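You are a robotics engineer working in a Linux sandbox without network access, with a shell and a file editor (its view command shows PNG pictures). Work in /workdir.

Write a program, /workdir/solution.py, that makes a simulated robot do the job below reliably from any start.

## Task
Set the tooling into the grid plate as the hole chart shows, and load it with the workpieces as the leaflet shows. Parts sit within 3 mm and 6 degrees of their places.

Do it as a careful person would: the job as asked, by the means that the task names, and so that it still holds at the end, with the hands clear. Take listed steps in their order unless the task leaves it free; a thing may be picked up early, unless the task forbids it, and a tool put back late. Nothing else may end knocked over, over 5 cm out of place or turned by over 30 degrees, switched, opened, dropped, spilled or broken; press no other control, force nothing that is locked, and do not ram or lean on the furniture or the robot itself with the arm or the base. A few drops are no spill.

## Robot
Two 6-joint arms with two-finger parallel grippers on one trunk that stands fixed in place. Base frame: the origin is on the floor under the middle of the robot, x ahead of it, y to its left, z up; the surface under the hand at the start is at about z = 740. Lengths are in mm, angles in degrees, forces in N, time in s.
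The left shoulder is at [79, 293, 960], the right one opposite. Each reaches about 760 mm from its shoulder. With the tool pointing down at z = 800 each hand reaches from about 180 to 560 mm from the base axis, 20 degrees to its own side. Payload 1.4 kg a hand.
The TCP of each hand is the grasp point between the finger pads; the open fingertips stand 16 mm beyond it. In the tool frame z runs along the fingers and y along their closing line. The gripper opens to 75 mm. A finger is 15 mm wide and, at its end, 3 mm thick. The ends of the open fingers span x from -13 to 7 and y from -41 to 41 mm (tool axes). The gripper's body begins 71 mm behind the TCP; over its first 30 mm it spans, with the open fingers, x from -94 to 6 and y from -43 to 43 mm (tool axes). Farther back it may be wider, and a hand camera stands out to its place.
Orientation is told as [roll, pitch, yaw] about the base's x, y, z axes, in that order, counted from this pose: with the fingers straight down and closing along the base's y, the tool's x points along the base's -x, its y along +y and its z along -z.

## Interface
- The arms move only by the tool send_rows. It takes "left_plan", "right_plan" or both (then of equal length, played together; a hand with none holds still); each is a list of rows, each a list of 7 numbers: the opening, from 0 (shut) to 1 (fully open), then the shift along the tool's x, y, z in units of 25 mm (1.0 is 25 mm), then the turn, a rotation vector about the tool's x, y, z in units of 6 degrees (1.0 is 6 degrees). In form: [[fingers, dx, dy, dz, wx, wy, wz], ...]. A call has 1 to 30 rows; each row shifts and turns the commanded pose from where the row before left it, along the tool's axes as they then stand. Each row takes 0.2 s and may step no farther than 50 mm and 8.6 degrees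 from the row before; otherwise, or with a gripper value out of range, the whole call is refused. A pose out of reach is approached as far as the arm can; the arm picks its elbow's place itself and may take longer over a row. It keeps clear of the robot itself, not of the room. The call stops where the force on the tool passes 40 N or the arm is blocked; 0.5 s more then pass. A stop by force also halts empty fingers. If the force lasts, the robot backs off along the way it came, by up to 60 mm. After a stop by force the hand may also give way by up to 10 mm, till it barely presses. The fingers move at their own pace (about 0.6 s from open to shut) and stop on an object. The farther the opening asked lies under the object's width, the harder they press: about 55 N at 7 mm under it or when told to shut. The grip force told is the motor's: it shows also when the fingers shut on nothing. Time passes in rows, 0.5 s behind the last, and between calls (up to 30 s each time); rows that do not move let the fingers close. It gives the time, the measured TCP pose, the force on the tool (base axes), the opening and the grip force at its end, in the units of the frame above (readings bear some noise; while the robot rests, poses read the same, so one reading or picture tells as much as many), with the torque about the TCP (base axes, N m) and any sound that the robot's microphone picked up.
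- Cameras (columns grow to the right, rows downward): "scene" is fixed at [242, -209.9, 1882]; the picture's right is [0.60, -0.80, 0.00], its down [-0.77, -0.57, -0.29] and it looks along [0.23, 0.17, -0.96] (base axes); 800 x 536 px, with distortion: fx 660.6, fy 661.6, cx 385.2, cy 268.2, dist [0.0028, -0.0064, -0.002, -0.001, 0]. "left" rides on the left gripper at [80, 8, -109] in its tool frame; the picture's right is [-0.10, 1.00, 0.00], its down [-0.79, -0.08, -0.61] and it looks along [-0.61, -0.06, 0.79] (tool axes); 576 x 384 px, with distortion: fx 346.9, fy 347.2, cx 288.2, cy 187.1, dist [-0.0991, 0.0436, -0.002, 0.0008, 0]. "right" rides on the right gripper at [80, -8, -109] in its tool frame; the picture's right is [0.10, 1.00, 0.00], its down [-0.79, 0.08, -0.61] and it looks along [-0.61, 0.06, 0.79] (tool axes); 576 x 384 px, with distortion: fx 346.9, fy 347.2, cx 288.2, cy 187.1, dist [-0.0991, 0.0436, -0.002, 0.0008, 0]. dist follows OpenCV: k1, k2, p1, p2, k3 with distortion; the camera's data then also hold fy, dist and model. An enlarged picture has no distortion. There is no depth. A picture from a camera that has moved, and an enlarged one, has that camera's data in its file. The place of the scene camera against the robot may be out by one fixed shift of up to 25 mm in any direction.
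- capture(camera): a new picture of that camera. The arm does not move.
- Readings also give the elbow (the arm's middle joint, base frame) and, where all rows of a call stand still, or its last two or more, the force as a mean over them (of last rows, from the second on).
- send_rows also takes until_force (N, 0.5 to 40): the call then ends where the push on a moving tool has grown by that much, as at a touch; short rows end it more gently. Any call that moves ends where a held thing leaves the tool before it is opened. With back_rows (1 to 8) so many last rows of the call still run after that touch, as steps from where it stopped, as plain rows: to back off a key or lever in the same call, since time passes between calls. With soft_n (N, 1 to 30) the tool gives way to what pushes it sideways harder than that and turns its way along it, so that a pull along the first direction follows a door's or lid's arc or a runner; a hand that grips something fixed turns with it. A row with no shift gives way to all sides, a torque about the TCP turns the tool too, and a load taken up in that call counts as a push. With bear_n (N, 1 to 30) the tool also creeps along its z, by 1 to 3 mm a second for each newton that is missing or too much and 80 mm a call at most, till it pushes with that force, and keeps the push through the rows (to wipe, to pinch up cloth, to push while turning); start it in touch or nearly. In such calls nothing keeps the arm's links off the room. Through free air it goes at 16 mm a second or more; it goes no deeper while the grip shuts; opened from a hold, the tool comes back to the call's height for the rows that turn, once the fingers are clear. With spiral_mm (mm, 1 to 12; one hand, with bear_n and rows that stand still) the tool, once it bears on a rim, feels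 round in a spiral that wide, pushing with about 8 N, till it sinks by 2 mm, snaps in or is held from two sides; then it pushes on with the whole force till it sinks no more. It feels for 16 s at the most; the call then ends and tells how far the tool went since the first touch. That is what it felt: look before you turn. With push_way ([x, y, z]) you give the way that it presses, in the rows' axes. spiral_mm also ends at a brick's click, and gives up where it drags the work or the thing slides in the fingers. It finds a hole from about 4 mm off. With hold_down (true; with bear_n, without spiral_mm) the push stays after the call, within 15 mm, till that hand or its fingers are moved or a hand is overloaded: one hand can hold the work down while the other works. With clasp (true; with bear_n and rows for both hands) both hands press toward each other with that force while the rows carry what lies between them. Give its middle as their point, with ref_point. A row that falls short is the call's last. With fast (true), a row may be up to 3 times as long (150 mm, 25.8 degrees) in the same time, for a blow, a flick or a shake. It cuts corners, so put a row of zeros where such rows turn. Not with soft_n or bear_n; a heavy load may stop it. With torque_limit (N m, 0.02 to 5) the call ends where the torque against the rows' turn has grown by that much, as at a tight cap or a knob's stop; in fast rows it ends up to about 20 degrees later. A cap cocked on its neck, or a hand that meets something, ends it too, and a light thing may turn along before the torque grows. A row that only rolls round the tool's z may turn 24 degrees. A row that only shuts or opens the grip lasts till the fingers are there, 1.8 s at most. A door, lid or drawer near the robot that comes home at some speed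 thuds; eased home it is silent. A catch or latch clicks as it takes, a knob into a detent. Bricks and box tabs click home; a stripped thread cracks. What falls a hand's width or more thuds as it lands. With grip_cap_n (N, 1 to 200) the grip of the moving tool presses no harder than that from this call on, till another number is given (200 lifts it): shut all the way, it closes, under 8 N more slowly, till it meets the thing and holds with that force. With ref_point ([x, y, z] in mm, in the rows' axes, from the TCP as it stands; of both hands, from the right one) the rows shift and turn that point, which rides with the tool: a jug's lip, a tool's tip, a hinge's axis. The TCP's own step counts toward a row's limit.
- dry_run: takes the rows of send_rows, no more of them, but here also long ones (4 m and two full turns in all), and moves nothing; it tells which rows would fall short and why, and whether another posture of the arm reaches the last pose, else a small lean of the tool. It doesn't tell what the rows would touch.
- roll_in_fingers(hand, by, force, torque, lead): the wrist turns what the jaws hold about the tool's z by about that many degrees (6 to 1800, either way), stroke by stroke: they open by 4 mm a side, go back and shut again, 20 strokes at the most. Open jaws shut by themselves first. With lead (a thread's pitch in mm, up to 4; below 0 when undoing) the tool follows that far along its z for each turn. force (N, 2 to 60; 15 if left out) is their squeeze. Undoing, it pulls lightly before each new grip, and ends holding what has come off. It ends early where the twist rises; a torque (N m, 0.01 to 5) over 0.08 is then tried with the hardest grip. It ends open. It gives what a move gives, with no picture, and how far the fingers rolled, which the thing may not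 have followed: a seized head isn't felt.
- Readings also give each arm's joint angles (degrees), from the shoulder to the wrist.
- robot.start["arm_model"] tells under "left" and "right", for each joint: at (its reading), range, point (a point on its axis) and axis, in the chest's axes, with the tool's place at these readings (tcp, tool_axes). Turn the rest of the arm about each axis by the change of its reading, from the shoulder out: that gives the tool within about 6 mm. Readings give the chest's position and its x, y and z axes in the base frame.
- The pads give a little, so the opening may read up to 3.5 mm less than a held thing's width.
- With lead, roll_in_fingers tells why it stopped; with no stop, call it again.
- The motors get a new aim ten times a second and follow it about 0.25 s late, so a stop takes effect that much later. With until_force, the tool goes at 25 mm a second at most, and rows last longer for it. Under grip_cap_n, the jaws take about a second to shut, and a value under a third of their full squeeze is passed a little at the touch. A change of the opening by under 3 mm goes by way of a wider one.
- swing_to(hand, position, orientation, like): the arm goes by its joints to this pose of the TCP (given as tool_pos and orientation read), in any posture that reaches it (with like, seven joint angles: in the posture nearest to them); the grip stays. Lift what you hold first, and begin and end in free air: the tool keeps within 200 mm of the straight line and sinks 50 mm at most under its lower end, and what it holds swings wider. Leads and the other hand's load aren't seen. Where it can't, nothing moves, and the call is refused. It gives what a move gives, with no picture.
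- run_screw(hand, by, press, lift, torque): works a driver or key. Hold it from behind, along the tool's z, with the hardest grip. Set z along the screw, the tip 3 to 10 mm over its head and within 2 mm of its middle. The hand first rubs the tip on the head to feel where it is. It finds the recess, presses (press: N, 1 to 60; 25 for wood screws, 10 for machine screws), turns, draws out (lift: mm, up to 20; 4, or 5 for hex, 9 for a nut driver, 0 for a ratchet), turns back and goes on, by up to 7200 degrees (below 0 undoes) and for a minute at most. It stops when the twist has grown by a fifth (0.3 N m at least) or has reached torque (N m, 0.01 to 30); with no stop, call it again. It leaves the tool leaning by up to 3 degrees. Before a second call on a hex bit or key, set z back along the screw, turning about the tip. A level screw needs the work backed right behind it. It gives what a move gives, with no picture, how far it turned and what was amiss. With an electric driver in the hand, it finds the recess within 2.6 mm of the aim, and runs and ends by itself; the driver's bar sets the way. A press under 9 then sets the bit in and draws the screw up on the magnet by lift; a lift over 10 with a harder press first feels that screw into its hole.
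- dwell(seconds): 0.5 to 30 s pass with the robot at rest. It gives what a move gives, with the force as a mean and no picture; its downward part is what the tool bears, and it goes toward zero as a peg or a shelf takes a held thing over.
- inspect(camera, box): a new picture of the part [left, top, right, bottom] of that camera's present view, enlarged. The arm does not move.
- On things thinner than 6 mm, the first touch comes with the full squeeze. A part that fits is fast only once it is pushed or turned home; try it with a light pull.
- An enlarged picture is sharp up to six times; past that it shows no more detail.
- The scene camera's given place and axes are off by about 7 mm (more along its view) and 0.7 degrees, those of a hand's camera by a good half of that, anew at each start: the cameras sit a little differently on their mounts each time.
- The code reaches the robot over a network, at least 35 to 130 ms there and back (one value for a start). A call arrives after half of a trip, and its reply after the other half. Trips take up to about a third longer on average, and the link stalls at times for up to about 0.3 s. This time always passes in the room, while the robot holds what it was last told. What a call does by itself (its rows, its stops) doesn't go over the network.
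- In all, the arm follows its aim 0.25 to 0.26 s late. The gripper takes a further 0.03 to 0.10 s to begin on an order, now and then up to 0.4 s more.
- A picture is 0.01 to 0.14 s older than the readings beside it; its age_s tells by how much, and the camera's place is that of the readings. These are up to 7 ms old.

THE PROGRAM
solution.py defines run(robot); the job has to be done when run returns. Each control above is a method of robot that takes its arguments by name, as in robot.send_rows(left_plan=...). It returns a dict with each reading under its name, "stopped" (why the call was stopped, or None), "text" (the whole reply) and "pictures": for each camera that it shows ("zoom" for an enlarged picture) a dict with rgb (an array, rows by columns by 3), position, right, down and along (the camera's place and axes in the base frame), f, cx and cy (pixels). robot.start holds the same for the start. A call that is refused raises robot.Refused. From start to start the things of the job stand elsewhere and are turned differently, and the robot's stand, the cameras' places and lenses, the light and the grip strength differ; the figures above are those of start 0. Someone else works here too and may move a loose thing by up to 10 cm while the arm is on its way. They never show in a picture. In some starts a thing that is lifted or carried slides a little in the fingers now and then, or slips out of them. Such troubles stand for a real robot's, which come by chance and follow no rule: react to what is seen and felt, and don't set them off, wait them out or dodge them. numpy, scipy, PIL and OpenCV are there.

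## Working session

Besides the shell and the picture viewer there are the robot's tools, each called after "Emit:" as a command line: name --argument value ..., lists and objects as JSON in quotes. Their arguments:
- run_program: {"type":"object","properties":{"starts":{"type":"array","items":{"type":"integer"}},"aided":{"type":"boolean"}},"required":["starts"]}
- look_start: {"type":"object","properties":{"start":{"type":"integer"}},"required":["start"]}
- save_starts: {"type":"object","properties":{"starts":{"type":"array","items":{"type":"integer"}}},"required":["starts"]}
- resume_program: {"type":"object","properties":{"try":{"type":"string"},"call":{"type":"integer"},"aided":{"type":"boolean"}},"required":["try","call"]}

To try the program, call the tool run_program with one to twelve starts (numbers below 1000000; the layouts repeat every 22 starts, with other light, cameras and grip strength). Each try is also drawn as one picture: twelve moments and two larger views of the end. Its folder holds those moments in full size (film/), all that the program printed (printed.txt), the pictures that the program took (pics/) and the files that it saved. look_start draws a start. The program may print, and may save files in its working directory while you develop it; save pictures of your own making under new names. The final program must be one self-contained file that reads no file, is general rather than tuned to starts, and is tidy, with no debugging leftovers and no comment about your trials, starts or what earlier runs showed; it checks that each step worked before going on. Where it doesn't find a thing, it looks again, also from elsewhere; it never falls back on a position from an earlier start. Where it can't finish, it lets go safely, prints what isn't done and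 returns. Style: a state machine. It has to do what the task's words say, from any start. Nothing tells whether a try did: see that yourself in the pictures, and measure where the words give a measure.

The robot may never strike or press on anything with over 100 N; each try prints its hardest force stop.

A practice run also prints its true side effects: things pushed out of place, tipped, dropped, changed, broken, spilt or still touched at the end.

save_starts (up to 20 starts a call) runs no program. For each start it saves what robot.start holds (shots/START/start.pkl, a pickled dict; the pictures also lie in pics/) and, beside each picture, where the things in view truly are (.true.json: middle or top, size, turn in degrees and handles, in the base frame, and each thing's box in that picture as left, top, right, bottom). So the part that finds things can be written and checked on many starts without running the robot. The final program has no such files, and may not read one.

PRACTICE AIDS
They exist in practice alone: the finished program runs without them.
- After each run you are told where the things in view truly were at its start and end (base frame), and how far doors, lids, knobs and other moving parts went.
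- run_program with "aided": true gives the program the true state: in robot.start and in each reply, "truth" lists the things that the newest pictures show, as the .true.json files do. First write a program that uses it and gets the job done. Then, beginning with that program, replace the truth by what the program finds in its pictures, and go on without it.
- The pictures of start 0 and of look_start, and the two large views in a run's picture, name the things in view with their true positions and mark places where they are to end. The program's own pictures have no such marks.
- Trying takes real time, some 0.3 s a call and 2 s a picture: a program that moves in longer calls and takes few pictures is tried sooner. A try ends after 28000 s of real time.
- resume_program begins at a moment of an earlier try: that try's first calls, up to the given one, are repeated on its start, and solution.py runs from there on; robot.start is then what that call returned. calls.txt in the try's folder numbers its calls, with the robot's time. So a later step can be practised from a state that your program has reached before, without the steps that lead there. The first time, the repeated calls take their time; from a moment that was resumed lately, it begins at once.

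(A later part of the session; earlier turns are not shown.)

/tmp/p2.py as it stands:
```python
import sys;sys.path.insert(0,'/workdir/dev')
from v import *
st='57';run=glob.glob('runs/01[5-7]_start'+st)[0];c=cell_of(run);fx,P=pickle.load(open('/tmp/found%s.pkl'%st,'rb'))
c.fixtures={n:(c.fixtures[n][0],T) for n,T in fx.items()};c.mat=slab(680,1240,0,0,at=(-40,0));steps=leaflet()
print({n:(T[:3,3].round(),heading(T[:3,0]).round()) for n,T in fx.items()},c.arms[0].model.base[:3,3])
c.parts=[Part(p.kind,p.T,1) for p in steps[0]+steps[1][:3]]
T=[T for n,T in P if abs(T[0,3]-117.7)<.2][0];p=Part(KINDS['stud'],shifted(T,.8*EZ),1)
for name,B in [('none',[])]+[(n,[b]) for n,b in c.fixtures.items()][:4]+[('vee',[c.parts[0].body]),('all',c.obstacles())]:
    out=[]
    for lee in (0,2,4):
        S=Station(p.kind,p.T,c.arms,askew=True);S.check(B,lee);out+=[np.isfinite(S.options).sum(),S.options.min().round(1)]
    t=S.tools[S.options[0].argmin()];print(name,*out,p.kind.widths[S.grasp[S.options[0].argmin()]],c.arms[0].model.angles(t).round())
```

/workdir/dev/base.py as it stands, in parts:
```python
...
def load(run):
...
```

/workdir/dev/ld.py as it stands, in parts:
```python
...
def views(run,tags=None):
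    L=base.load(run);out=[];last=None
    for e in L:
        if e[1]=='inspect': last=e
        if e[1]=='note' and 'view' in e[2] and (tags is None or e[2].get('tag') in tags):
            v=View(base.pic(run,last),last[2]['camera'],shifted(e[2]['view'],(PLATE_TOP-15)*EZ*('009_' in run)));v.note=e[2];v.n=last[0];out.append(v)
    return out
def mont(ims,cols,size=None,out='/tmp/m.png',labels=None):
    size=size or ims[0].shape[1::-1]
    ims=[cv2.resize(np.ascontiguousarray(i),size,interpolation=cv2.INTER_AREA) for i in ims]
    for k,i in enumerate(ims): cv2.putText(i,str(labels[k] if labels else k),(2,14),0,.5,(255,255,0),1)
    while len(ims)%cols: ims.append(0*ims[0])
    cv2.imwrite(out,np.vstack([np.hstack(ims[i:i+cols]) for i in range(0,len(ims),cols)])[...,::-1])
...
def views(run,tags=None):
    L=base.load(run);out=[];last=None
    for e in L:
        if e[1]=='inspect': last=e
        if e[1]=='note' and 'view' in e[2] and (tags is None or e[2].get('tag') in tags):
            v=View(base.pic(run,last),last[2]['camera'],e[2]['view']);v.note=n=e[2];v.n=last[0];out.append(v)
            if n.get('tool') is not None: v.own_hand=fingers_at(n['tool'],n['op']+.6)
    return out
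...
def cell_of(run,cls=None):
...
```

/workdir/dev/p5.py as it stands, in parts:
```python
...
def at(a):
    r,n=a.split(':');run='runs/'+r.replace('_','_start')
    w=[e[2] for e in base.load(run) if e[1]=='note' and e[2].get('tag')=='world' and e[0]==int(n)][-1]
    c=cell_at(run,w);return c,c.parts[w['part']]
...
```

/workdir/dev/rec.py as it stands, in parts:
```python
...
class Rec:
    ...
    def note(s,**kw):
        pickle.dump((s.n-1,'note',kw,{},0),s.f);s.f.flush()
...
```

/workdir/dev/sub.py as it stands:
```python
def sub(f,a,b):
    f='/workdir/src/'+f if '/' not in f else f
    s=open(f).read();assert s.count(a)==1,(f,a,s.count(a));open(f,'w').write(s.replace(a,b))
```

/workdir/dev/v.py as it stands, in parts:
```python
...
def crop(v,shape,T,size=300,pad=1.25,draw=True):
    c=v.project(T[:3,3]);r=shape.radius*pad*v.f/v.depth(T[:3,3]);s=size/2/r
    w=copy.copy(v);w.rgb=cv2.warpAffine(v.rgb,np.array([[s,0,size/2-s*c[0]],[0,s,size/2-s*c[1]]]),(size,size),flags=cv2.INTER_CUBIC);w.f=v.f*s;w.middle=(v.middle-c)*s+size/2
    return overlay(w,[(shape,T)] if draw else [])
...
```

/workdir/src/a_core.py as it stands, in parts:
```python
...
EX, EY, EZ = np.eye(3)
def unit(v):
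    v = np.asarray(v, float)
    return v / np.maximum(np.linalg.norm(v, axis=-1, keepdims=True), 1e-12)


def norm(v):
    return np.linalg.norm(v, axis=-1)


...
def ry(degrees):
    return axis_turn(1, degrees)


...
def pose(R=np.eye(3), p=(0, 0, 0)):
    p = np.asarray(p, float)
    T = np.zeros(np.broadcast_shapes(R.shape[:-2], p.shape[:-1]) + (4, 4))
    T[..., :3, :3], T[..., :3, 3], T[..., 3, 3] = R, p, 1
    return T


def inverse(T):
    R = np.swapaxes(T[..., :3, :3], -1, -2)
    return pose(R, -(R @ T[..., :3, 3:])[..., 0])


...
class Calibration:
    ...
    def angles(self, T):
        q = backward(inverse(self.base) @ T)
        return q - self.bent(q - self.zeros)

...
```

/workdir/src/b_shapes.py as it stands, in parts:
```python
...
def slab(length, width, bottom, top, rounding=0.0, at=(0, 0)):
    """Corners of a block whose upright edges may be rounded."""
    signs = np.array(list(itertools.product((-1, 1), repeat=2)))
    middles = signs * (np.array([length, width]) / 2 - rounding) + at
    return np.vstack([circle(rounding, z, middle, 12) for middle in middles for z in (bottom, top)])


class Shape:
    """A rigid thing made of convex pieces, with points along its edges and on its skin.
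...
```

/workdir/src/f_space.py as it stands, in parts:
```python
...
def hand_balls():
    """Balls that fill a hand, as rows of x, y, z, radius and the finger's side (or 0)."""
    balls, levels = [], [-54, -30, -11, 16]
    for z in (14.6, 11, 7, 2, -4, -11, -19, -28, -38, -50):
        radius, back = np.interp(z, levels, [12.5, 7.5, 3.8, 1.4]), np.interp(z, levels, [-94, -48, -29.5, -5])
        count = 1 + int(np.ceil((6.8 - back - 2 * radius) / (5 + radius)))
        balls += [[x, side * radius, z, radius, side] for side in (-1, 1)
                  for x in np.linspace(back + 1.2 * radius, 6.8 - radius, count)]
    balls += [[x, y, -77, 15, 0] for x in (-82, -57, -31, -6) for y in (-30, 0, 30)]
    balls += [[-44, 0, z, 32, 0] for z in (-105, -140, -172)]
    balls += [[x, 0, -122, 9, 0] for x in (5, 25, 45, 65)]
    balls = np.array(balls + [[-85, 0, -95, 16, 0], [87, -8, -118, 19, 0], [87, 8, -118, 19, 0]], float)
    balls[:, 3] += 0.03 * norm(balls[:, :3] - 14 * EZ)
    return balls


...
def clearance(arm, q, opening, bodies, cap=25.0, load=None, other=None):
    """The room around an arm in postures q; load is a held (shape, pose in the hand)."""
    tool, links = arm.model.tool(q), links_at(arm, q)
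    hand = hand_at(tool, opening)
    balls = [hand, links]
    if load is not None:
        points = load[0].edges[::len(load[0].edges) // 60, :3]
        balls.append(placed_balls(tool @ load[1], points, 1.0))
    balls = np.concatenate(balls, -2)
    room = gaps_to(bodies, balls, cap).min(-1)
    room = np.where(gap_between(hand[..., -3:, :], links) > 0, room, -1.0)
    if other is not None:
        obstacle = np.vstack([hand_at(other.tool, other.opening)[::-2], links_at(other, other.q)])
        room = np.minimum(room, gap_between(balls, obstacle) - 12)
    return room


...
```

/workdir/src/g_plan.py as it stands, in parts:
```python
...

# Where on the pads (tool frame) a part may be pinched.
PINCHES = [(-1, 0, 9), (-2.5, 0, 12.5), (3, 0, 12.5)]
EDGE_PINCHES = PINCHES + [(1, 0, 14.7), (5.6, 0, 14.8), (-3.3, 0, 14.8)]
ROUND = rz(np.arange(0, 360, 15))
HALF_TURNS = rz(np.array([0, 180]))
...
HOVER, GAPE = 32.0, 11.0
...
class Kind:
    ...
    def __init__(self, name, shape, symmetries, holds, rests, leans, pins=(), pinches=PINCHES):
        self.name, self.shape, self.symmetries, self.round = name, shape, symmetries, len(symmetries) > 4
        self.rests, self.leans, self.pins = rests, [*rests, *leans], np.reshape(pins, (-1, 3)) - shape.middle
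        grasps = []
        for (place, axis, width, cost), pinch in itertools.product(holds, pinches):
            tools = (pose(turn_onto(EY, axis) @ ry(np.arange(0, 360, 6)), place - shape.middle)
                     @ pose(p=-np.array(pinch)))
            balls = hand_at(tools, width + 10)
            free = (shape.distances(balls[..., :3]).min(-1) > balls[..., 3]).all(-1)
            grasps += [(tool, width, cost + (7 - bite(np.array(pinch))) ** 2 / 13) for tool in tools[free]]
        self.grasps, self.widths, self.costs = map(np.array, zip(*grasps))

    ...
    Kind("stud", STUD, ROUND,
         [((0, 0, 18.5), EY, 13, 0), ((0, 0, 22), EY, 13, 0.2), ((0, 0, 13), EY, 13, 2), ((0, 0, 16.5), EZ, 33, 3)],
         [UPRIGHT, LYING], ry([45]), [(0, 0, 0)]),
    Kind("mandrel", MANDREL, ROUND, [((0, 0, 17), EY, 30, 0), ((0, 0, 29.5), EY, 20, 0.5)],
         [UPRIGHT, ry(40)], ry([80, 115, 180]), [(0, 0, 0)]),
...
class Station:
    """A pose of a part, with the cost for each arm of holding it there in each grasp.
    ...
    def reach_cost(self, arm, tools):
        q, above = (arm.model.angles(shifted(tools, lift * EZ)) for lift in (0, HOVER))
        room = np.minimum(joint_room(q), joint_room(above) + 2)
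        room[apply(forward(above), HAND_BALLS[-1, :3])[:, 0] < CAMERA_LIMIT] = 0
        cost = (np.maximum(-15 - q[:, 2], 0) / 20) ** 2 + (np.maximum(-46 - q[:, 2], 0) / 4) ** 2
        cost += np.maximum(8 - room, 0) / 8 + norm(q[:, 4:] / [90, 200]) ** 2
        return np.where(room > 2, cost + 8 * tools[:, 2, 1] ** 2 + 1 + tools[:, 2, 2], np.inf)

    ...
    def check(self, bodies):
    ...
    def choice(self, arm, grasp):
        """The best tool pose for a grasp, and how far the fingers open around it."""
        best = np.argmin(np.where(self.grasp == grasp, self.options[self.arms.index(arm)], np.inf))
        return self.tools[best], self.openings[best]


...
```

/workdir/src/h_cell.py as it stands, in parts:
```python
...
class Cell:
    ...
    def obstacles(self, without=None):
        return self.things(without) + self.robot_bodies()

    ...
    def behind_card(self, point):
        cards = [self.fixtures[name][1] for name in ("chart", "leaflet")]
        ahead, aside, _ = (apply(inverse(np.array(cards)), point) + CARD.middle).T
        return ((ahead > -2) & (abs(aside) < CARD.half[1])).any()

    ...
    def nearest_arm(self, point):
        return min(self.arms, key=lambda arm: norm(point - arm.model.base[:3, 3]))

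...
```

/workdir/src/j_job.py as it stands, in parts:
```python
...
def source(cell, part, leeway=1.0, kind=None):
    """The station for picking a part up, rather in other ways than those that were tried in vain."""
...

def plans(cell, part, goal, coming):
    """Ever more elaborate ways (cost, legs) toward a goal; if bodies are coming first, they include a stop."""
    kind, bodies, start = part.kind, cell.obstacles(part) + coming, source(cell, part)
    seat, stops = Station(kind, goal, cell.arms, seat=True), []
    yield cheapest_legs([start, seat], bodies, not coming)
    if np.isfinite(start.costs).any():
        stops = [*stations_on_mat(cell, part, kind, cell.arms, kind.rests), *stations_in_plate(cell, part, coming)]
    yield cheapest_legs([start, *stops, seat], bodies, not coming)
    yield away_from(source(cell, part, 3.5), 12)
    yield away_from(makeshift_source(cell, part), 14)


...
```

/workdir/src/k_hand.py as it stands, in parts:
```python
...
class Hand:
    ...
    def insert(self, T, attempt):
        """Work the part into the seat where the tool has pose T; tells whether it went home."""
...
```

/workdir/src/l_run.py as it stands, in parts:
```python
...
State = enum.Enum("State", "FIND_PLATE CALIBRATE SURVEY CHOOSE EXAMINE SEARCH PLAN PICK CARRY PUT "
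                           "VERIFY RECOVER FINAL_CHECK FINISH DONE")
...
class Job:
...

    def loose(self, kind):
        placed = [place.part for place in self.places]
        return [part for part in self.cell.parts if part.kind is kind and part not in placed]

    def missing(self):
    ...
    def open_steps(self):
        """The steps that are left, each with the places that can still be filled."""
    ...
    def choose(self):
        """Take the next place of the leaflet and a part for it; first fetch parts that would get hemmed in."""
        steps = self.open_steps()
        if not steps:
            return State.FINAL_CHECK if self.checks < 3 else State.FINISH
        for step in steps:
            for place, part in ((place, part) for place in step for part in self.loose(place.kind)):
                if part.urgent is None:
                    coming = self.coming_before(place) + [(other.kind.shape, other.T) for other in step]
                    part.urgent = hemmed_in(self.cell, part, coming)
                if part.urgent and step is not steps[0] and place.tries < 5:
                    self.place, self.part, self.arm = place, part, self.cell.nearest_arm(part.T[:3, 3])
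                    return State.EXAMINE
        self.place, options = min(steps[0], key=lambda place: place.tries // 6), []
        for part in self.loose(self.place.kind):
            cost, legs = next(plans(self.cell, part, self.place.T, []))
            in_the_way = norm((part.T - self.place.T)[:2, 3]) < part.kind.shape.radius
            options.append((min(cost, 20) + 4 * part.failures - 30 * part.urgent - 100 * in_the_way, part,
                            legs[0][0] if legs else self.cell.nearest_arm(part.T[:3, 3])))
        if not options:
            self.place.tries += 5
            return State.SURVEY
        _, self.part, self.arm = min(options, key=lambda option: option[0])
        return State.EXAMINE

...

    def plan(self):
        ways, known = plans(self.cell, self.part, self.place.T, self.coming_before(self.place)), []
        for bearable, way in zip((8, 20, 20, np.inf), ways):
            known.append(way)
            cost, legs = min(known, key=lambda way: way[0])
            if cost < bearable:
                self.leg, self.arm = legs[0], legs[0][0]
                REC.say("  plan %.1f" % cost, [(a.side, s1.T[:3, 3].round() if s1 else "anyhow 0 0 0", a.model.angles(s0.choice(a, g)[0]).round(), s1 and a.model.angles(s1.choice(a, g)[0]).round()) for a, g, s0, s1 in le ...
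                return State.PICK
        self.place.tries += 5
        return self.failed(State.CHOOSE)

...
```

View /tmp/m.png

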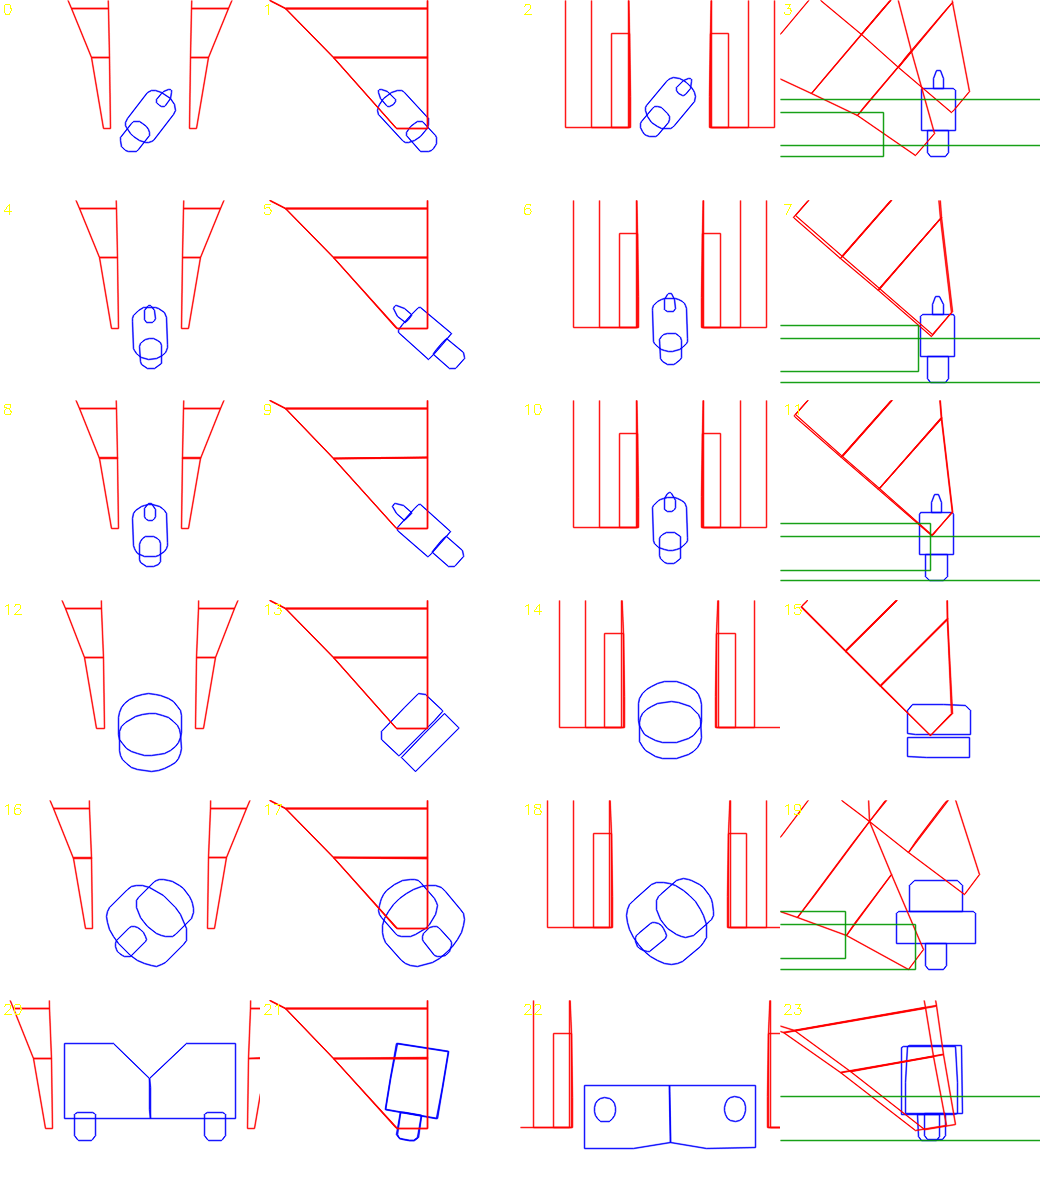

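```bash
cd /workdir && cat > /tmp/a.py <<'E'
import sys;sys.path.insert(0,'/workdir/dev')
from v import *
run='runs/010_start33';L=base.load(run)
for e in L:
    if e[1]=='inspect': last=e
    if e[1]=='note' and e[2].get('tag') in('hand','hs','models'): print(e[0],e[2]['tag'],last[2],list(e[2]))
E
python /tmp/a.py | cut -c1-150 | head -30; cat dev/m3.py | head -20
```

```text
48 models {'camera': 'right', 'box': [139, 0, 440, 201]} ['tag', 'F', 'm']
51 hand {'camera': 'right', 'box': [87, 0, 501, 276]} ['view', 'tag', 'T', 'op', 'q', 'base']
52 hand {'camera': 'right', 'box': [197, 26, 389, 154]} ['view', 'tag', 'T', 'op', 'q', 'base']
54 hs {'camera': 'scene', 'box': [188, 112, 430, 274]} ['view', 'tag', 'T', 'op', 'q', 'base']
56 hand {'camera': 'right', 'box': [85, 0, 500, 276]} ['view', 'tag', 'T', 'op', 'q', 'base']
57 hand {'camera': 'right', 'box': [196, 26, 389, 155]} ['view', 'tag', 'T', 'op', 'q', 'base']
59 hs {'camera': 'scene', 'box': [188, 112, 430, 274]} ['view', 'tag', 'T', 'op', 'q', 'base']
61 hand {'camera': 'right', 'box': [85, 0, 500, 276]} ['view', 'tag', 'T', 'op', 'q', 'base']
62 hand {'camera': 'right', 'box': [196, 26, 389, 155]} ['view', 'tag', 'T', 'op', 'q', 'base']
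64 hs {'camera': 'scene', 'box': [188, 112, 430, 274]} ['view', 'tag', 'T', 'op', 'q', 'base']
66 hand {'camera': 'right', 'box': [85, 0, 499, 277]} ['view', 'tag', 'T', 'op', 'q', 'base']
67 hand {'camera': 'right', 'box': [196, 26, 389, 155]} ['view', 'tag', 'T', 'op', 'q', 'base']
69 hs {'camera': 'scene', 'box': [188, 112, 430, 274]} ['view', 'tag', 'T', 'op', 'q', 'base']
71 hand {'camera': 'right', 'box': [85, 0, 499, 276]} ['view', 'tag', 'T', 'op', 'q', 'base']
72 hand {'camera': 'right', 'box': [196, 27, 389, 155]} ['view', 'tag', 'T', 'op', 'q', 'base']
74 hs {'camera': 'scene', 'box': [188, 112, 430, 274]} ['view', 'tag', 'T', 'op', 'q', 'base']
76 hand {'camera': 'right', 'box': [85, 0, 499, 276]} ['view', 'tag', 'T', 'op', 'q', 'base']
77 hand {'camera': 'right', 'box': [196, 27, 389, 155]} ['view', 'tag', 'T', 'op', 'q', 'base']
79 hs {'camera': 'scene', 'box': [188, 112, 430, 274]} ['view', 'tag', 'T', 'op', 'q', 'base']
81 hand {'camera': 'right', 'box': [85, 0, 499, 276]} ['view', 'tag', 'T', 'op', 'q', 'base']
82 hand {'camera': 'right', 'box': [196, 27, 389, 155]} ['view', 'tag', 'T', 'op', 'q', 'base']
84 hs {'camera': 'scene', 'box': [188, 112, 430, 274]} ['view', 'tag', 'T', 'op', 'q', 'base']
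86 hand {'camera': 'right', 'box': [84, 0, 499, 276]} ['view', 'tag', 'T', 'op', 'q', 'base']
87 hand {'camera': 'right', 'box': [196, 28, 388, 156]} ['view', 'tag', 'T', 'op', 'q', 'base']
89 hs {'camera': 'scene', 'box': [188, 112, 430, 274]} ['view', 'tag', 'T', 'op', 'q', 'base']
import sys;sys.path.insert(0,'/workdir/dev')
from ld import *
V=views('runs/010_start33',('hand','own'))
for v in V: v.T=inverse(v.note['T'])@v.T
H=[v for v in V if v.note['tag']=='hand'][1::2];O=[v for v in V if v.note['tag']=='own']
ims=[rect(H[1],[0,-11,0],EX,-EZ,(-100,20),(-22,68),6,10,.5),rect(H[6],[0,37.5,0],EX,-EZ,(-100,20),(-22,68),6,10,.5),
 rect(H[3],[7,0,0],EY,-EZ,(-60,60),(-22,68),6,10,.5),rect(O[0],[0,-37.5,0],EX,-EZ,(-100,20),(-22,68),6,10,.5)]
mont(ims,2)
```

```bash
cd /workdir && cat > /tmp/a.py <<'E'
import sys;sys.path.insert(0,'/workdir/dev')
from v import *
V=views('runs/010_start33',('hand',))
for v in V: v.T=inverse(v.note['T'])@v.T
M=pose(np.column_stack([unit(np.array(x)) for x in([-.1,1,0],[-.79,-.08,-.61],[-.61,-.06,.79])]),[80,8,-109])
S=Shape([('black',slab(42,42,-23,0))]);T=M@pose(p=S.middle)
mont([crop(v,S,T,pad=1.6) for v in V[::2]],4)
E
python /tmp/a.py
```

```text
(no output)
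```

View /tmp/m.png

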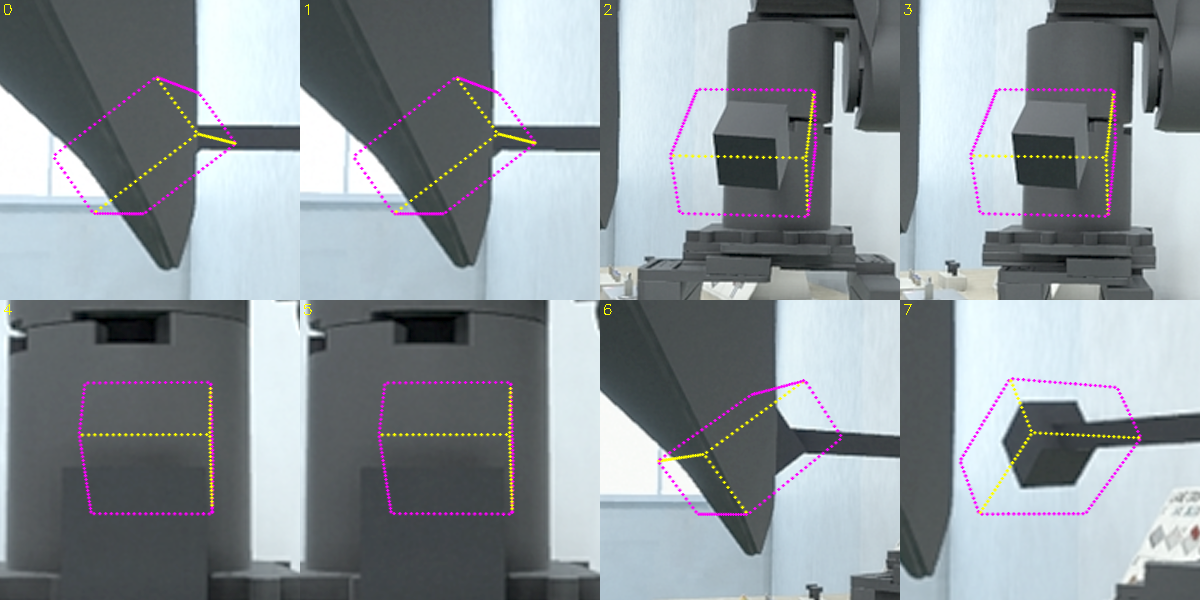

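```bash
cd /workdir && cat > /tmp/a.py <<'E'
import sys;sys.path.insert(0,'/workdir/dev')
from v import *
np.set_printoptions(precision=1,suppress=True,linewidth=200)
run='runs/010_start33'
V=views(run,('hand',))
for v in V: v.T=inverse(v.note['T'])@v.T
m=[e[2] for e in base.load(run) if e[1]=='note' and e[2].get('tag')=='models'][0]['m']['left'];M=m['mount'];print(M[:3,3],m['given_mount'][:3,3])
S=Shape([('black',slab(20,20,-22,-2))],spacing=1.5);T=M@pose(p=S.middle)
W=[V[4],V[6],V[12],V[14]]
ims=[crop(v,S,T,pad=2) for v in W]
R={'left':[],'right':[]}
for r in sorted(glob.glob('runs/02[01]*')):
    f=open(r+'/log.pkl','rb')
    while 1:
        e=pickle.load(f)
        if e[1]=='note' and e[2].get('tag')=='world': break
    for s in R: m=e[2]['m'][s];R[s].append([*m['mount'][:3,3],*m['given_mount'][:3,3],*np.degrees(np.arcsin(m['mount'][:2,2]))])
for s in R: print(s,np.mean(R[s],0),np.std(R[s],0),np.ptp(R[s],axis=0))
mont(ims,4)
E
python /tmp/a.py
```

```text
[  81.9    5.7 -100.9] [  81.     8.1 -110.2]
left [  79.8    7.3 -109.3   80.1    7.7 -110.   -37.6   -3.4] [2.6 2.2 4.2 0.5 0.6 0.2 0.2 0.2] [ 9.   7.2 18.7  1.6  1.8  0.6  0.7  1. ]
right [  80.    -7.2 -108.3   80.1   -8.  -109.3  -37.6    3.5] [4.2 2.6 5.2 0.7 0.8 0.3 0.3 0.2] [15.7  7.9 23.   2.6  2.2  1.5  1.2  0.7]
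```

View /tmp/m.png

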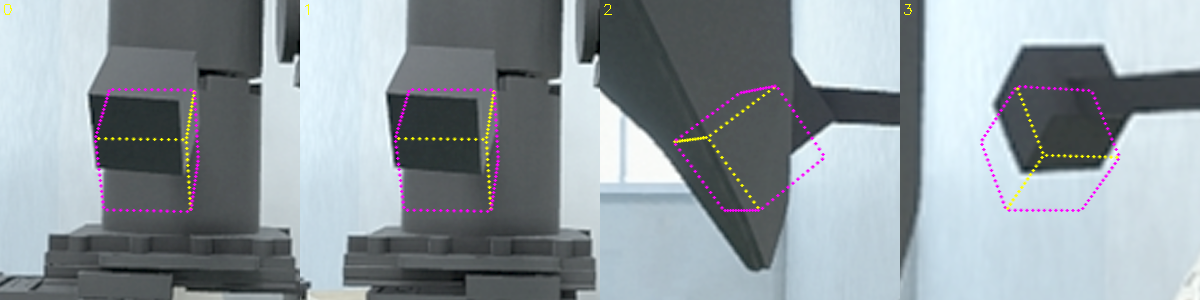

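```bash
cd /workdir; cat > /tmp/ed.py <<'E'
import sys;sys.path.insert(0,'/workdir/dev')
from sub import sub
sub('f_space.py','[87, -8, -118, 19, 0], [87, 8, -118, 19, 0]','[87, -8, -118, 11, 0], [87, 8, -118, 11, 0]')
sub('f_space.py','links) > 0, room','links) > 8, room')
sub('g_plan.py','''# Where on the pads (tool frame) a part may be pinched.
PINCHES = [(-1, 0, 9), (-2.5, 0, 12.5), (3, 0, 12.5)]
EDGE_PINCHES = PINCHES + [(1, 0, 14.7), (5.6, 0, 14.8), (-3.3, 0, 14.8)]
''','''# Where on the pads (tool frame) a part may be pinched, and in what steps (degrees) the hand is turned about that.
PINCHES = {(-1, 0, 9): 6, (-2.5, 0, 12.5): 6, (3, 0, 12.5): 3}
EDGE_PINCHES = PINCHES | {(1, 0, 14.7): 6, (5.6, 0, 14.8): 6, (-3.3, 0, 14.8): 6}
''')
sub('g_plan.py','ry(np.arange(0, 360, 6)), place','ry(np.arange(0, 360, pinches[pinch])), place')
sub('g_plan.py','''         [((0, 0, 18.5), EY, 13, 0), ((0, 0, 22), EY, 13, 0.2), ((0, 0, 13), EY, 13, 2), ((0, 0, 16.5), EZ, 33, 3)],''',
'''         [((0, 0, z), EY, 13, cost) for z, cost in ((18.5, 0), (22, 0.2), (25, 1.5), (13, 2))]
         + [((0, 0, 16.5), EZ, 33, 3)],''')
sub('g_plan.py','''[((0, 0, 17), EY, 30, 0), ((0, 0, 29.5), EY, 20, 0.5)],''','''[((0, 0, 17), EY, 30, 0), ((0, 0, 29.5), EY, 20, 0.5), ((0, 0, 32), EY, 20, 2)],''')
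E
python /tmp/ed.py; python dev/p5.py 021_96:193 021_96:158 021_103:155 021_97:755 021_102:355; cat dev/p2.py
```

```text
021_96:193 stud [124.3 131.8  16.5]
  none
  21.8 hold 2.4 reach 13.2 left [-26.  80. -57. -79.   2.  -2.] phi -0 w 13 0.1s
  12.9 hold 8.3 reach 4.2 left [-26.  77. -46. -88.  -7. -40.] phi 24 w 18 4.5s
021_96:158 stud [134.9  48.9  16.5]
  5.3 hold 1.1 reach 3.3 right [ 18.  76. -48. -80.   3.  -2.] phi -0 w 13 0.1s
  5.3 hold 1.1 reach 3.3 right [ 18.  76. -48. -80.   3.  -2.] phi -0 w 13 0.1s
  6.4 hold 3.0 reach 3.1 right [ 19.  76. -47. -80.  -3.  -7.] phi -0 w 13 4.3s
021_103:155 stud [131.1  32.2  16.5]
  5.1 hold 1.1 reach 2.7 right [ 23.  75. -46. -85.  -5.  -6.] phi -0 w 13 0.1s
  5.1 hold 1.1 reach 2.7 right [ 23.  75. -46. -85.  -5.  -6.] phi -0 w 13 0.1s
  5.8 hold 2.9 reach 2.8 right [ 21.  75. -46. -84.   2.  -0.] phi 0 w 13 3.4s
021_97:755 orange knob [ 137.6 -392.1   10.1]
  3.3 hold 1.1 reach 2.2 right [-16.  73. -42. -82.   2.  -0.] phi 0 w 24 0.0s
  3.3 hold 1.1 reach 2.2 right [-16.  73. -42. -82.   2.  -0.] phi 0 w 24 0.0s
  3.7 hold 1.6 reach 2.1 right [-15.  73. -42. -83.  -1.  -2.] phi -0 w 24 3.8s
021_102:355 mandrel [151.3 -87.5  17. ]
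  6.8 hold 1.4 reach 4.7 right [ 16.  79. -50. -86.  10.   0.] phi 0 w 20 0.1s
  6.8 hold 1.4 reach 4.7 right [ 16.  79. -50. -86.  10.   0.] phi 0 w 20 0.1s
  9.1 hold 1.7 reach 5.5 right [ 15.  78. -41. -94.   4. -52.] phi 39 w 33 3.4s
"""offline Job planning with teleporting parts"""
import sys,glob,time,pickle;sys.path.insert(0,'/workdir/dev')
from v import *
lim=float(sys.argv[1])
for st in sys.argv[2:]:
    run=glob.glob('runs/01[5-7]_start'+st)[0];c=cell_of(run);fx,P=pickle.load(open('dev/found/found%s.pkl'%st,'rb'))
    c.fixtures={n:(c.fixtures[n][0],T) for n,T in fx.items()};c.mat=slab(680,1240,0,0,at=(-40,0))
    J=Job(c.rig.robot);J.cell=c;want=[p.kind for p in J.places];t=time.time();out=[];summ=''
    for n,T in P:
        if KINDS[n] in want and not c.behind_card(T[:3,3]):
            want.remove(KINDS[n]);k=KINDS[n]
            if T[2,2]<-.5: T=T@pose(rx(180))
            b=apply(T,k.shape.corners)[:,2].min();c.parts.append(Part(k,shifted(T,-EZ*b*(b<3)),.7))
    J.measure=lambda *a:None;c.close_views=lambda *a:None;s=State.CHOOSE
    while s not in(State.FINAL_CHECK,):
        if s is State.SURVEY: s=State.CHOOSE;summ+='?'
        elif s is State.PICK:
            a,g,s0,s1=J.leg;p=J.part;ask=s0.kind is not p.kind;c0=s0.costs[c.arms.index(a),g];g1=g
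            if s1 is None: a.q=a.model.angles(s0.choice(a,g)[0]);s1=destination(c,a,p,p.kind.held_as(inverse(s0.kind.grasps[g]),s0.kind.widths[g]),None);g1=0
            q=[a.model.angles(x.choice(a,h)[0]) for x,h in((s0,g),(s1,g1))]
            summ+=' '+'!'*bool(p.urgent)+a.side[0]+'*'*int(ask)+'L'*(s0.leeway>1)+'%d'%c0+('' if J.place.holds(s1.T) else '>h' if s1.seat else '>m')
            if min(q[0][2],q[1][2])<lim or ask or p.urgent: out+=['   %s %s tilt %d cost %.1f q %s q3 %d gcost %.1f op %.0f -> %s'%(p.kind.name,p.T[:3,3].round(),angle_between(p.T[:3,2],EZ),c0,q[0].round(),q[1][2],s0.kind.costs[g],s0.kind.widths[g],s1.T[:3,3].round())]
            p.T,p.urgent=s1.T,None;s=State.EXAMINE
        else:
            s0=s;s=getattr(J,s.name.lower())()
            if s0 is State.PLAN and s is State.CHOOSE: summ+=' X';out+=['   FAIL %s %s'%(J.part.kind.name,J.part.T[:3,3].round())];J.part.T=J.place.T;J.place.fill(J.part)
    print(st,'L%d %3.0fs'%(int(st)%22,time.time()-t),summ);print(*out,sep='\n',end='\n'*bool(out),flush=True)
```

```bash
cd /workdir && cat > /tmp/ed.py <<'E'
import sys;sys.path.insert(0,'/workdir/dev')
from sub import sub
sub('j_job.py','''def plans(cell, part, goal, coming):''','''def hindrances(cell, part, others):
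    """Those of some other parts without which a part would be much easier to pick up."""
    cost = source(cell, part).costs.min()
    for other in others:
        if cost > 10 and 0 < norm((other.T - part.T)[:2, 3]) < 250 and source(cell, other).costs.min() < 10:
            station = Station(part.kind, part.T, cell.arms, leeway=1.0)
            station.check([(shape, T) for shape, T in cell.obstacles(part) if T is not other.T])
            if station.costs.min() < min(cost - 4 - 2 * len(part.tried), 14):
                yield other


def plans(cell, part, goal, coming):''')
sub('l_run.py','''    def loose(self, kind):
        placed = [place.part for place in self.places]
        return [part for part in self.cell.parts if part.kind is kind and part not in placed]
''','''    def loose(self, kind=None):
        placed = [place.part for place in self.places]
        return [part for part in self.cell.parts if kind in (part.kind, None) and part not in placed]
''')
sub('l_run.py','''        """Take the next place of the leaflet and a part for it; first fetch parts that would get hemmed in."""
        steps = self.open_steps()
''','''        """Take the next place of the leaflet and a part for it.

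        Parts that would get hemmed in, or that hinder the grasp on another, are fetched first.
        """
        steps, early = self.open_steps(), []
''')
sub('l_run.py','''                    self.place, self.part, self.arm = place, part, self.cell.nearest_arm(part.T[:3, 3])
                    return State.EXAMINE
''','''                    early.append((place, part))
        if early:
            self.place, self.part = max(early, key=lambda pair: pair[1].urgent)
            self.arm = self.cell.nearest_arm(self.part.T[:3, 3])
            return State.EXAMINE
''')
sub('l_run.py','''    def plan(self):
''','''    def plan(self):
        for other in hindrances(self.cell, self.part, self.loose()):
            if other.urgent != 2 and self.place.tries < 10:
                other.urgent = 2
                return State.CHOOSE
''')
E
python /tmp/ed.py; cat > /tmp/a.py <<'E'
import sys;sys.path.insert(0,'/workdir/dev')
from p5 import *
c,p=at('021_96:193');print([o.kind.name for o in hindrances(c,p,c.parts)])
c.parts=[o for o in c.parts if o.kind.name!='knob nest']
for f in(source,lambda c,p:source(c,p,3.5),makeshift_source):
        S=f(c,p)
        i,g=np.unravel_index(S.costs.argmin(),S.costs.shape);T,op=S.choice(c.arms[i],g);q=c.arms[i].model.angles(T)
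        print('  %.1f hold %.1f reach %.1f'%(S.costs.min(),S.kind.costs[g],S.reach_cost(c.arms[i],T[None])[0]),c.arms[i].side,q.round(),'phi %.0f w %.0f'%(np.degrees(np.arcsin(T[2,1])),op-GAPE))
E
python /tmp/a.py; export OMP_NUM_THREADS=1; (python dev/p2.py -47 $(seq 44 54) > /tmp/p2a.txt 2>&1 &  python dev/p2.py -47 $(seq 55 65) > /tmp/p2b.txt 2>&1; wait); cat /tmp/p2a.txt /tmp/p2b.txt | sed -E 's/\. +/ /g;s/\.\]/]/g;s/ +/ /g' | cut -c1-170
```

```text
['knob nest']
  6.2 hold 2.4 reach 2.9 left [-26.  76. -47. -89.   2.  -2.] phi -0 w 13
  6.2 hold 2.4 reach 2.9 left [-26.  76. -47. -89.   2.  -2.] phi -0 w 13
  7.2 hold 3.4 reach 3.3 left [-25.  77. -48. -87.  -1.  -4.] phi -0 w 13
44 L0 51s l0 l3>m r0 r0 r0 r0 l2 r2 r2 r5 r7 r1 r1 r0 r0 r0>m r0 r0
45 L1 59s l0 l2 r0 l0 r1 l2>m l1 r0 r2 r0 r0 r1 r1 r0 r0 r0 r0
46 L2 34s l2 l0>m r0 r0 r0 r0 l0 r0 r2 r1 r2 r2 r0 r0 r0 r0 r1
47 L3 50s l2 l4>m r0 r0 r0 r0 l0 r1 l1>h r1 r4 r1 r3 r3 r1 r0 r0 r0
48 L4 43s l1 r0 l0 l0 l0 l2 r1 r2 r0 r6 r1 r0 r0 r0 r0 r0
 shaft [ 123 -191 12] tilt 89 cost 6.3 q [ -1 71 -47 -41 -18 -89] q3 -29 gcost 0.9 op 24 -> [50 62 45]
49 L5 31s l0 l0 l0 l0 l0 l0 r1 l2 l1 r0 r2 r1 r1 l0 r0 r0
50 L6 50s l0 l4 l0 l0 l0 l4 l1 l2>m l0 l1 l0 r2 r1 rL0>m r0 l1 r0 r0
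 vee block [ 90 486 18] tilt 0 cost 4.0 q [ 17 62 -17 -92 29 20] q3 -49 gcost 2.0 op 66 -> [50 25 30]
 stud [137 7 17] tilt 1 cost 4.9 q [-24 75 -47 -68 20 18] q3 31 gcost 0.2 op 13 -> [-50 25 28]
51 L7 45s l0 l3>m r2 l0 r0 l0 l0 r0 r1 r0 r8 r1 r1 r1 r0 r0 r0
52 L8 83s X !l1>m !r5>h l1 l4>m r0 r0 r0 l0 r1 l2 r0 r10>m r0 r4 r1 r1 r0 r0 r0
 FAIL stud [123 131 17]
 knob nest [-24 226 17] tilt 0 cost 1.7 q [-13 61 -26 -44 -18 102] q3 -20 gcost 0.9 op 38 -> [-300 120 12]
 stud [135 49 17] tilt 0 cost 5.4 q [ 18 77 -49 -79 -0 -3] q3 40 gcost 1.1 op 13 -> [-75 -50 28]
 shaft [128 -61 12] tilt 90 cost 10.4 q [ 5 76 -50 -56 -9 -93] q3 18 gcost 2.9 op 16 -> [-220 -40 12]
 nameplate [ 7 -305 22] tilt 0 cost 4.9 q [ -3 74 -48 -30 -50 -86] q3 -20 gcost 0.9 op 40 -> [-38 62 40]
Traceback (most recent call last):
 File "/workdir/dev/p2.py", line 19, in <module>
 if s1 is None: a.q=a.model.angles(s0.choice(a,g)[0]);s1=destination(c,a,p,p.kind.held_as(inverse(s0.kind.grasps[g]),s0.kind.widths[g]),None);g1=0
 ~~~~~~~~~~~^^^^^^^^^^^^^^^^^^^^^^^^^^^^^^^^^^^^^^^^^^^^^^^^^^^^^^^^^^^^^^^^^^^^^^^^^
 File "/workdir/src/j_job.py", line 153, in destination
 raise Stopped("there is nowhere to put the part")
e_arm.Stopped: there is nowhere to put the part
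55 L11 48s l0 l0 l0 l0 l0 l0 l1 l3 r0 l0 r1 r1 r1 r1>m r1 r0 r0
56 L12 23s l9 l2 l0 l0 l2???? r1 l1 r0 r0 r0 r2 l0 r0 r0
 vee block [131 274 18] tilt 0 cost 9.1 q [ -7 76 -53 -44 47 59] q3 19 gcost 1.3 op 20 -> [ 50 100 30]
 vee block [ 74 470 18] tilt 0 cost 2.3 q [ 21 56 -8 -95 11 9] q3 -52 gcost 1.5 op 66 -> [50 25 30]
57 L13 107s !l6>m l0 l0 l0 l1 l1 l1>m r2 r1 l1 l0 l2 r1 r1 l1 r0 l0 r0
 stud [118 139 7] tilt 89 cost 6.4 q [ -12 68 -38 -47 -1 -110] q3 59 gcost 0.9 op 13 -> [-260 260 7]
58 L14 64s l0 l2 l0 l0 l0 l0 l1 r8 l0 l1 r5 r1 r1 r0 r0 r0
 mandrel [151 -87 17] tilt 0 cost 8.0 q [ 16 80 -52 -85 14 3] q3 -2 gcost 1.4 op 20 -> [ 25 -25 29]
59 L15 51s l0 r0 r0 r0 l0 r6 r1 l2 r0 r8 r2 r0 r1 r0 r0 r0
60 L16 45s l0>m l0 l0>m l0 l0 l0 l0 l5 r1 l1 l0 r0 r4 r1 r0 l0 r0 r0
61 L17 62s l1 r6 l0 l0 l0 l1 l1>h r1 l2 r1 r14 r6 r3 r1 r0 r0 r0
 shaft [ 177 -214 15] tilt 83 cost 14.1 q [ 3 83 -51 -81 -30 -76] q3 -37 gcost 1.4 op 24 -> [50 62 45]
 nameplate [ 19 -321 20] tilt 0 cost 6.7 q [ 3 71 -42 -36 -51 -83] q3 -48 gcost 2.6 op 40 -> [-38 62 40]
62 L18 47s l0 l0 l0 l0 l0 l0 l1 l1 l1 r7>m l0 r1 r1 r1 l1 r0 r0
63 L19 28s l0 l0 l0 l0 l0 l0 l1 l1 l0>m r0 r1 r1 r1 r1 r0 r0 r0
64 L20 36s l0 l1 l0 l0 l0 l3 l1 l1 l1 l8>m l0 l4 l1 r2 r0 l0 r0
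65 L21 19s l0 l0 l0 l0 l0 l3 l1 l1 l0 l0 l4 r0 l0 r0 l2 l1
```

```bash
cd /workdir && python - <<'E'
import sys;sys.path.insert(0,'/workdir/dev')
from sub import sub
sub('/workdir/dev/p2.py',"if s0 is State.PLAN and s is State.CHOOSE:","if s0 is State.PLAN and s is State.CHOOSE and J.part.failures:")
sub('/workdir/dev/p2.py',"            if s1 is None: a.q","            if s1 is None: print('  anyhow',p.kind.name,p.T[:3,3].round(),p.T[:3,2].round(1),c0,ask,a.model.angles(s0.choice(a,g)[0]).round())\n            if s1 is None: a.q")
from v import *
st='56';run=glob.glob('runs/01[5-7]_start'+st)[0];c=cell_of(run);fx,P=pickle.load(open('dev/found/found%s.pkl'%st,'rb'))
c.fixtures={n:(c.fixtures[n][0],T) for n,T in fx.items()}
for n,T in P:
    if n=='stud': print(T[:3,3].round(),c.behind_card(T[:3,3]))
print([t['centre'] for t in pickle.load(open(run+'/log.pkl','rb'))[3]['truth'] if 'stud' in t['name']])
E
OMP_NUM_THREADS=1 python dev/p2.py -47 52 54 2>&1 | sed -E 's/\. +/ /g;s/\.\]/]/g;s/ +/ /g' | cut -c1-170 &
OMP_NUM_THREADS=1 python dev/p2.py -47 53 2>&1 | sed -E 's/\. +/ /g;s/\.\]/]/g;s/ +/ /g' | cut -c1-170; wait; cat dev/f1.py | head -30
```

```text
[-22. 424.  17.] False
[-225.  275.   17.] False
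[122.  94.  17.] False
[216.  48.   6.] True
[[305.0, 345.0, 756.0], [652.0, 163.0, 756.0], [507.0, 495.0, 756.0], [444.0, 202.0, 756.0]]
 anyhow vee block [146 120 18] [0 0 1] 13.014967713893963 True [-21 82 -47 -90 -8 -54]
Traceback (most recent call last):
 File "/workdir/dev/p2.py", line 20, in <module>
 if s1 is None: a.q=a.model.angles(s0.choice(a,g)[0]);s1=destination(c,a,p,p.kind.held_as(inverse(s0.kind.grasps[g]),s0.kind.widths[g]),None);g1=0
 ~~~~~~~~~~~^^^^^^^^^^^^^^^^^^^^^^^^^^^^^^^^^^^^^^^^^^^^^^^^^^^^^^^^^^^^^^^^^^^^^^^^^
 File "/workdir/src/j_job.py", line 153, in destination
 raise Stopped("there is nowhere to put the part")
e_arm.Stopped: there is nowhere to put the part
52 L8 103s !l1>m !l6>h !r5>h l1 l4>m r0 r0 r0 r0 l0 r1 l2 r0 r10>m r0 r4 r1 r1 r0 r0 r0
 knob nest [-24 226 17] tilt 0 cost 1.7 q [-13 61 -26 -44 -18 102] q3 -20 gcost 0.9 op 38 -> [-300 120 12]
 stud [123 131 17] tilt 1 cost 6.9 q [-24 78 -50 -86 -7 -7] q3 -1 gcost 1.1 op 13 -> [-75 0 28]
 stud [135 49 17] tilt 0 cost 5.4 q [ 18 77 -49 -79 -0 -3] q3 24 gcost 1.1 op 13 -> [-75 100 28]
 shaft [128 -61 12] tilt 90 cost 10.4 q [ 5 76 -50 -56 -9 -93] q3 18 gcost 2.9 op 16 -> [-220 -40 12]
 nameplate [ 7 -305 22] tilt 0 cost 4.9 q [ -3 74 -48 -30 -50 -86] q3 -20 gcost 0.9 op 40 -> [-38 62 40]
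54 L10 33s l0 r8 r0 r0 l0 l3 r1 l2 r0 r0 r1 r0 r0 r0 r2 r1
import sys,glob,time,pickle;sys.path.insert(0,'/workdir/dev')
from ld import *
from i_find import *
def kind_of(n): return KINDS[{'support stud':'stud','ring mandrel':'mandrel','stepped shaft':'shaft','blank nameplate':'nameplate'}.get(n,n.replace(' bearing',''))]
def tilt(T): return round(float(angle_between(T[:3,2],EZ)))
for st in sys.argv[1:]:
    run=glob.glob('runs/01[5-7]_start'+st)[0]
    V=views(run,('survey',));c=cell_of(run)
    F=Finder(c,V);F.find_fixtures();t=time.time()
    K=[kind_of(t['name']) for t in c.truth];X=np.array([apply(c.trunk,np.array(t['centre'])-740*EZ) for t in c.truth])
    P=F.find(K,c.table_points(4));dt=time.time()-t;hit=set();Y=np.array([p.T[:3,3] for p in P[:13]]);I=norm(X-Y[:,None]).argmin(1)
    M=cv2.estimateAffinePartial2D(X[I,:2].copy(),Y[:,:2].copy(),method=cv2.LMEDS)[0];X=apply(pose(rz(heading(M[:,0])),[*M[:,2],0]),X);D=[];out=[];S=[]
    for p,n,g,k,f,R in F.trace:
        i=norm(X-f.T[:3,3]).argmin();d=f.T[:3,3]-X[i];tt=c.truth[i].get('tilt');ok=K[i] is k and norm(d)<5 and (k.name=='shaft' or min(abs(tilt(f.T)-tt),abs(180-tilt(f.T)-tt))<9)
        if ok: hit.add(i);D.append(d);S.append(f.support)
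        if not ok and (f.support>.5 or norm(d)<20) or ok and f.support<SURE: out+=['  %s %s %s sup %.2f gain %d tilt %d/%d d %s views %d'%('ok' if ok else 'BAD',k.name,f.T[:3,3].round(),f.support,g,tilt(f.T),tt,d.round(),len(f.edges))]
    print(st,'%.0fs'%dt,len(P),len(F.trace),'rms',np.sqrt(np.mean(np.square(D),0)),'scale %.4f'%norm(M[:,0]),'missed',[K[i].name for i in set(range(16))-hit]);print(*out,sep='\n',end='\n'*bool(out))
    pickle.dump(({n:T for n,(s,T) in c.fixtures.items()},[(p.kind.name,p.T) for p in P]),open('/tmp/found%s.pkl'%st,'wb'))
```

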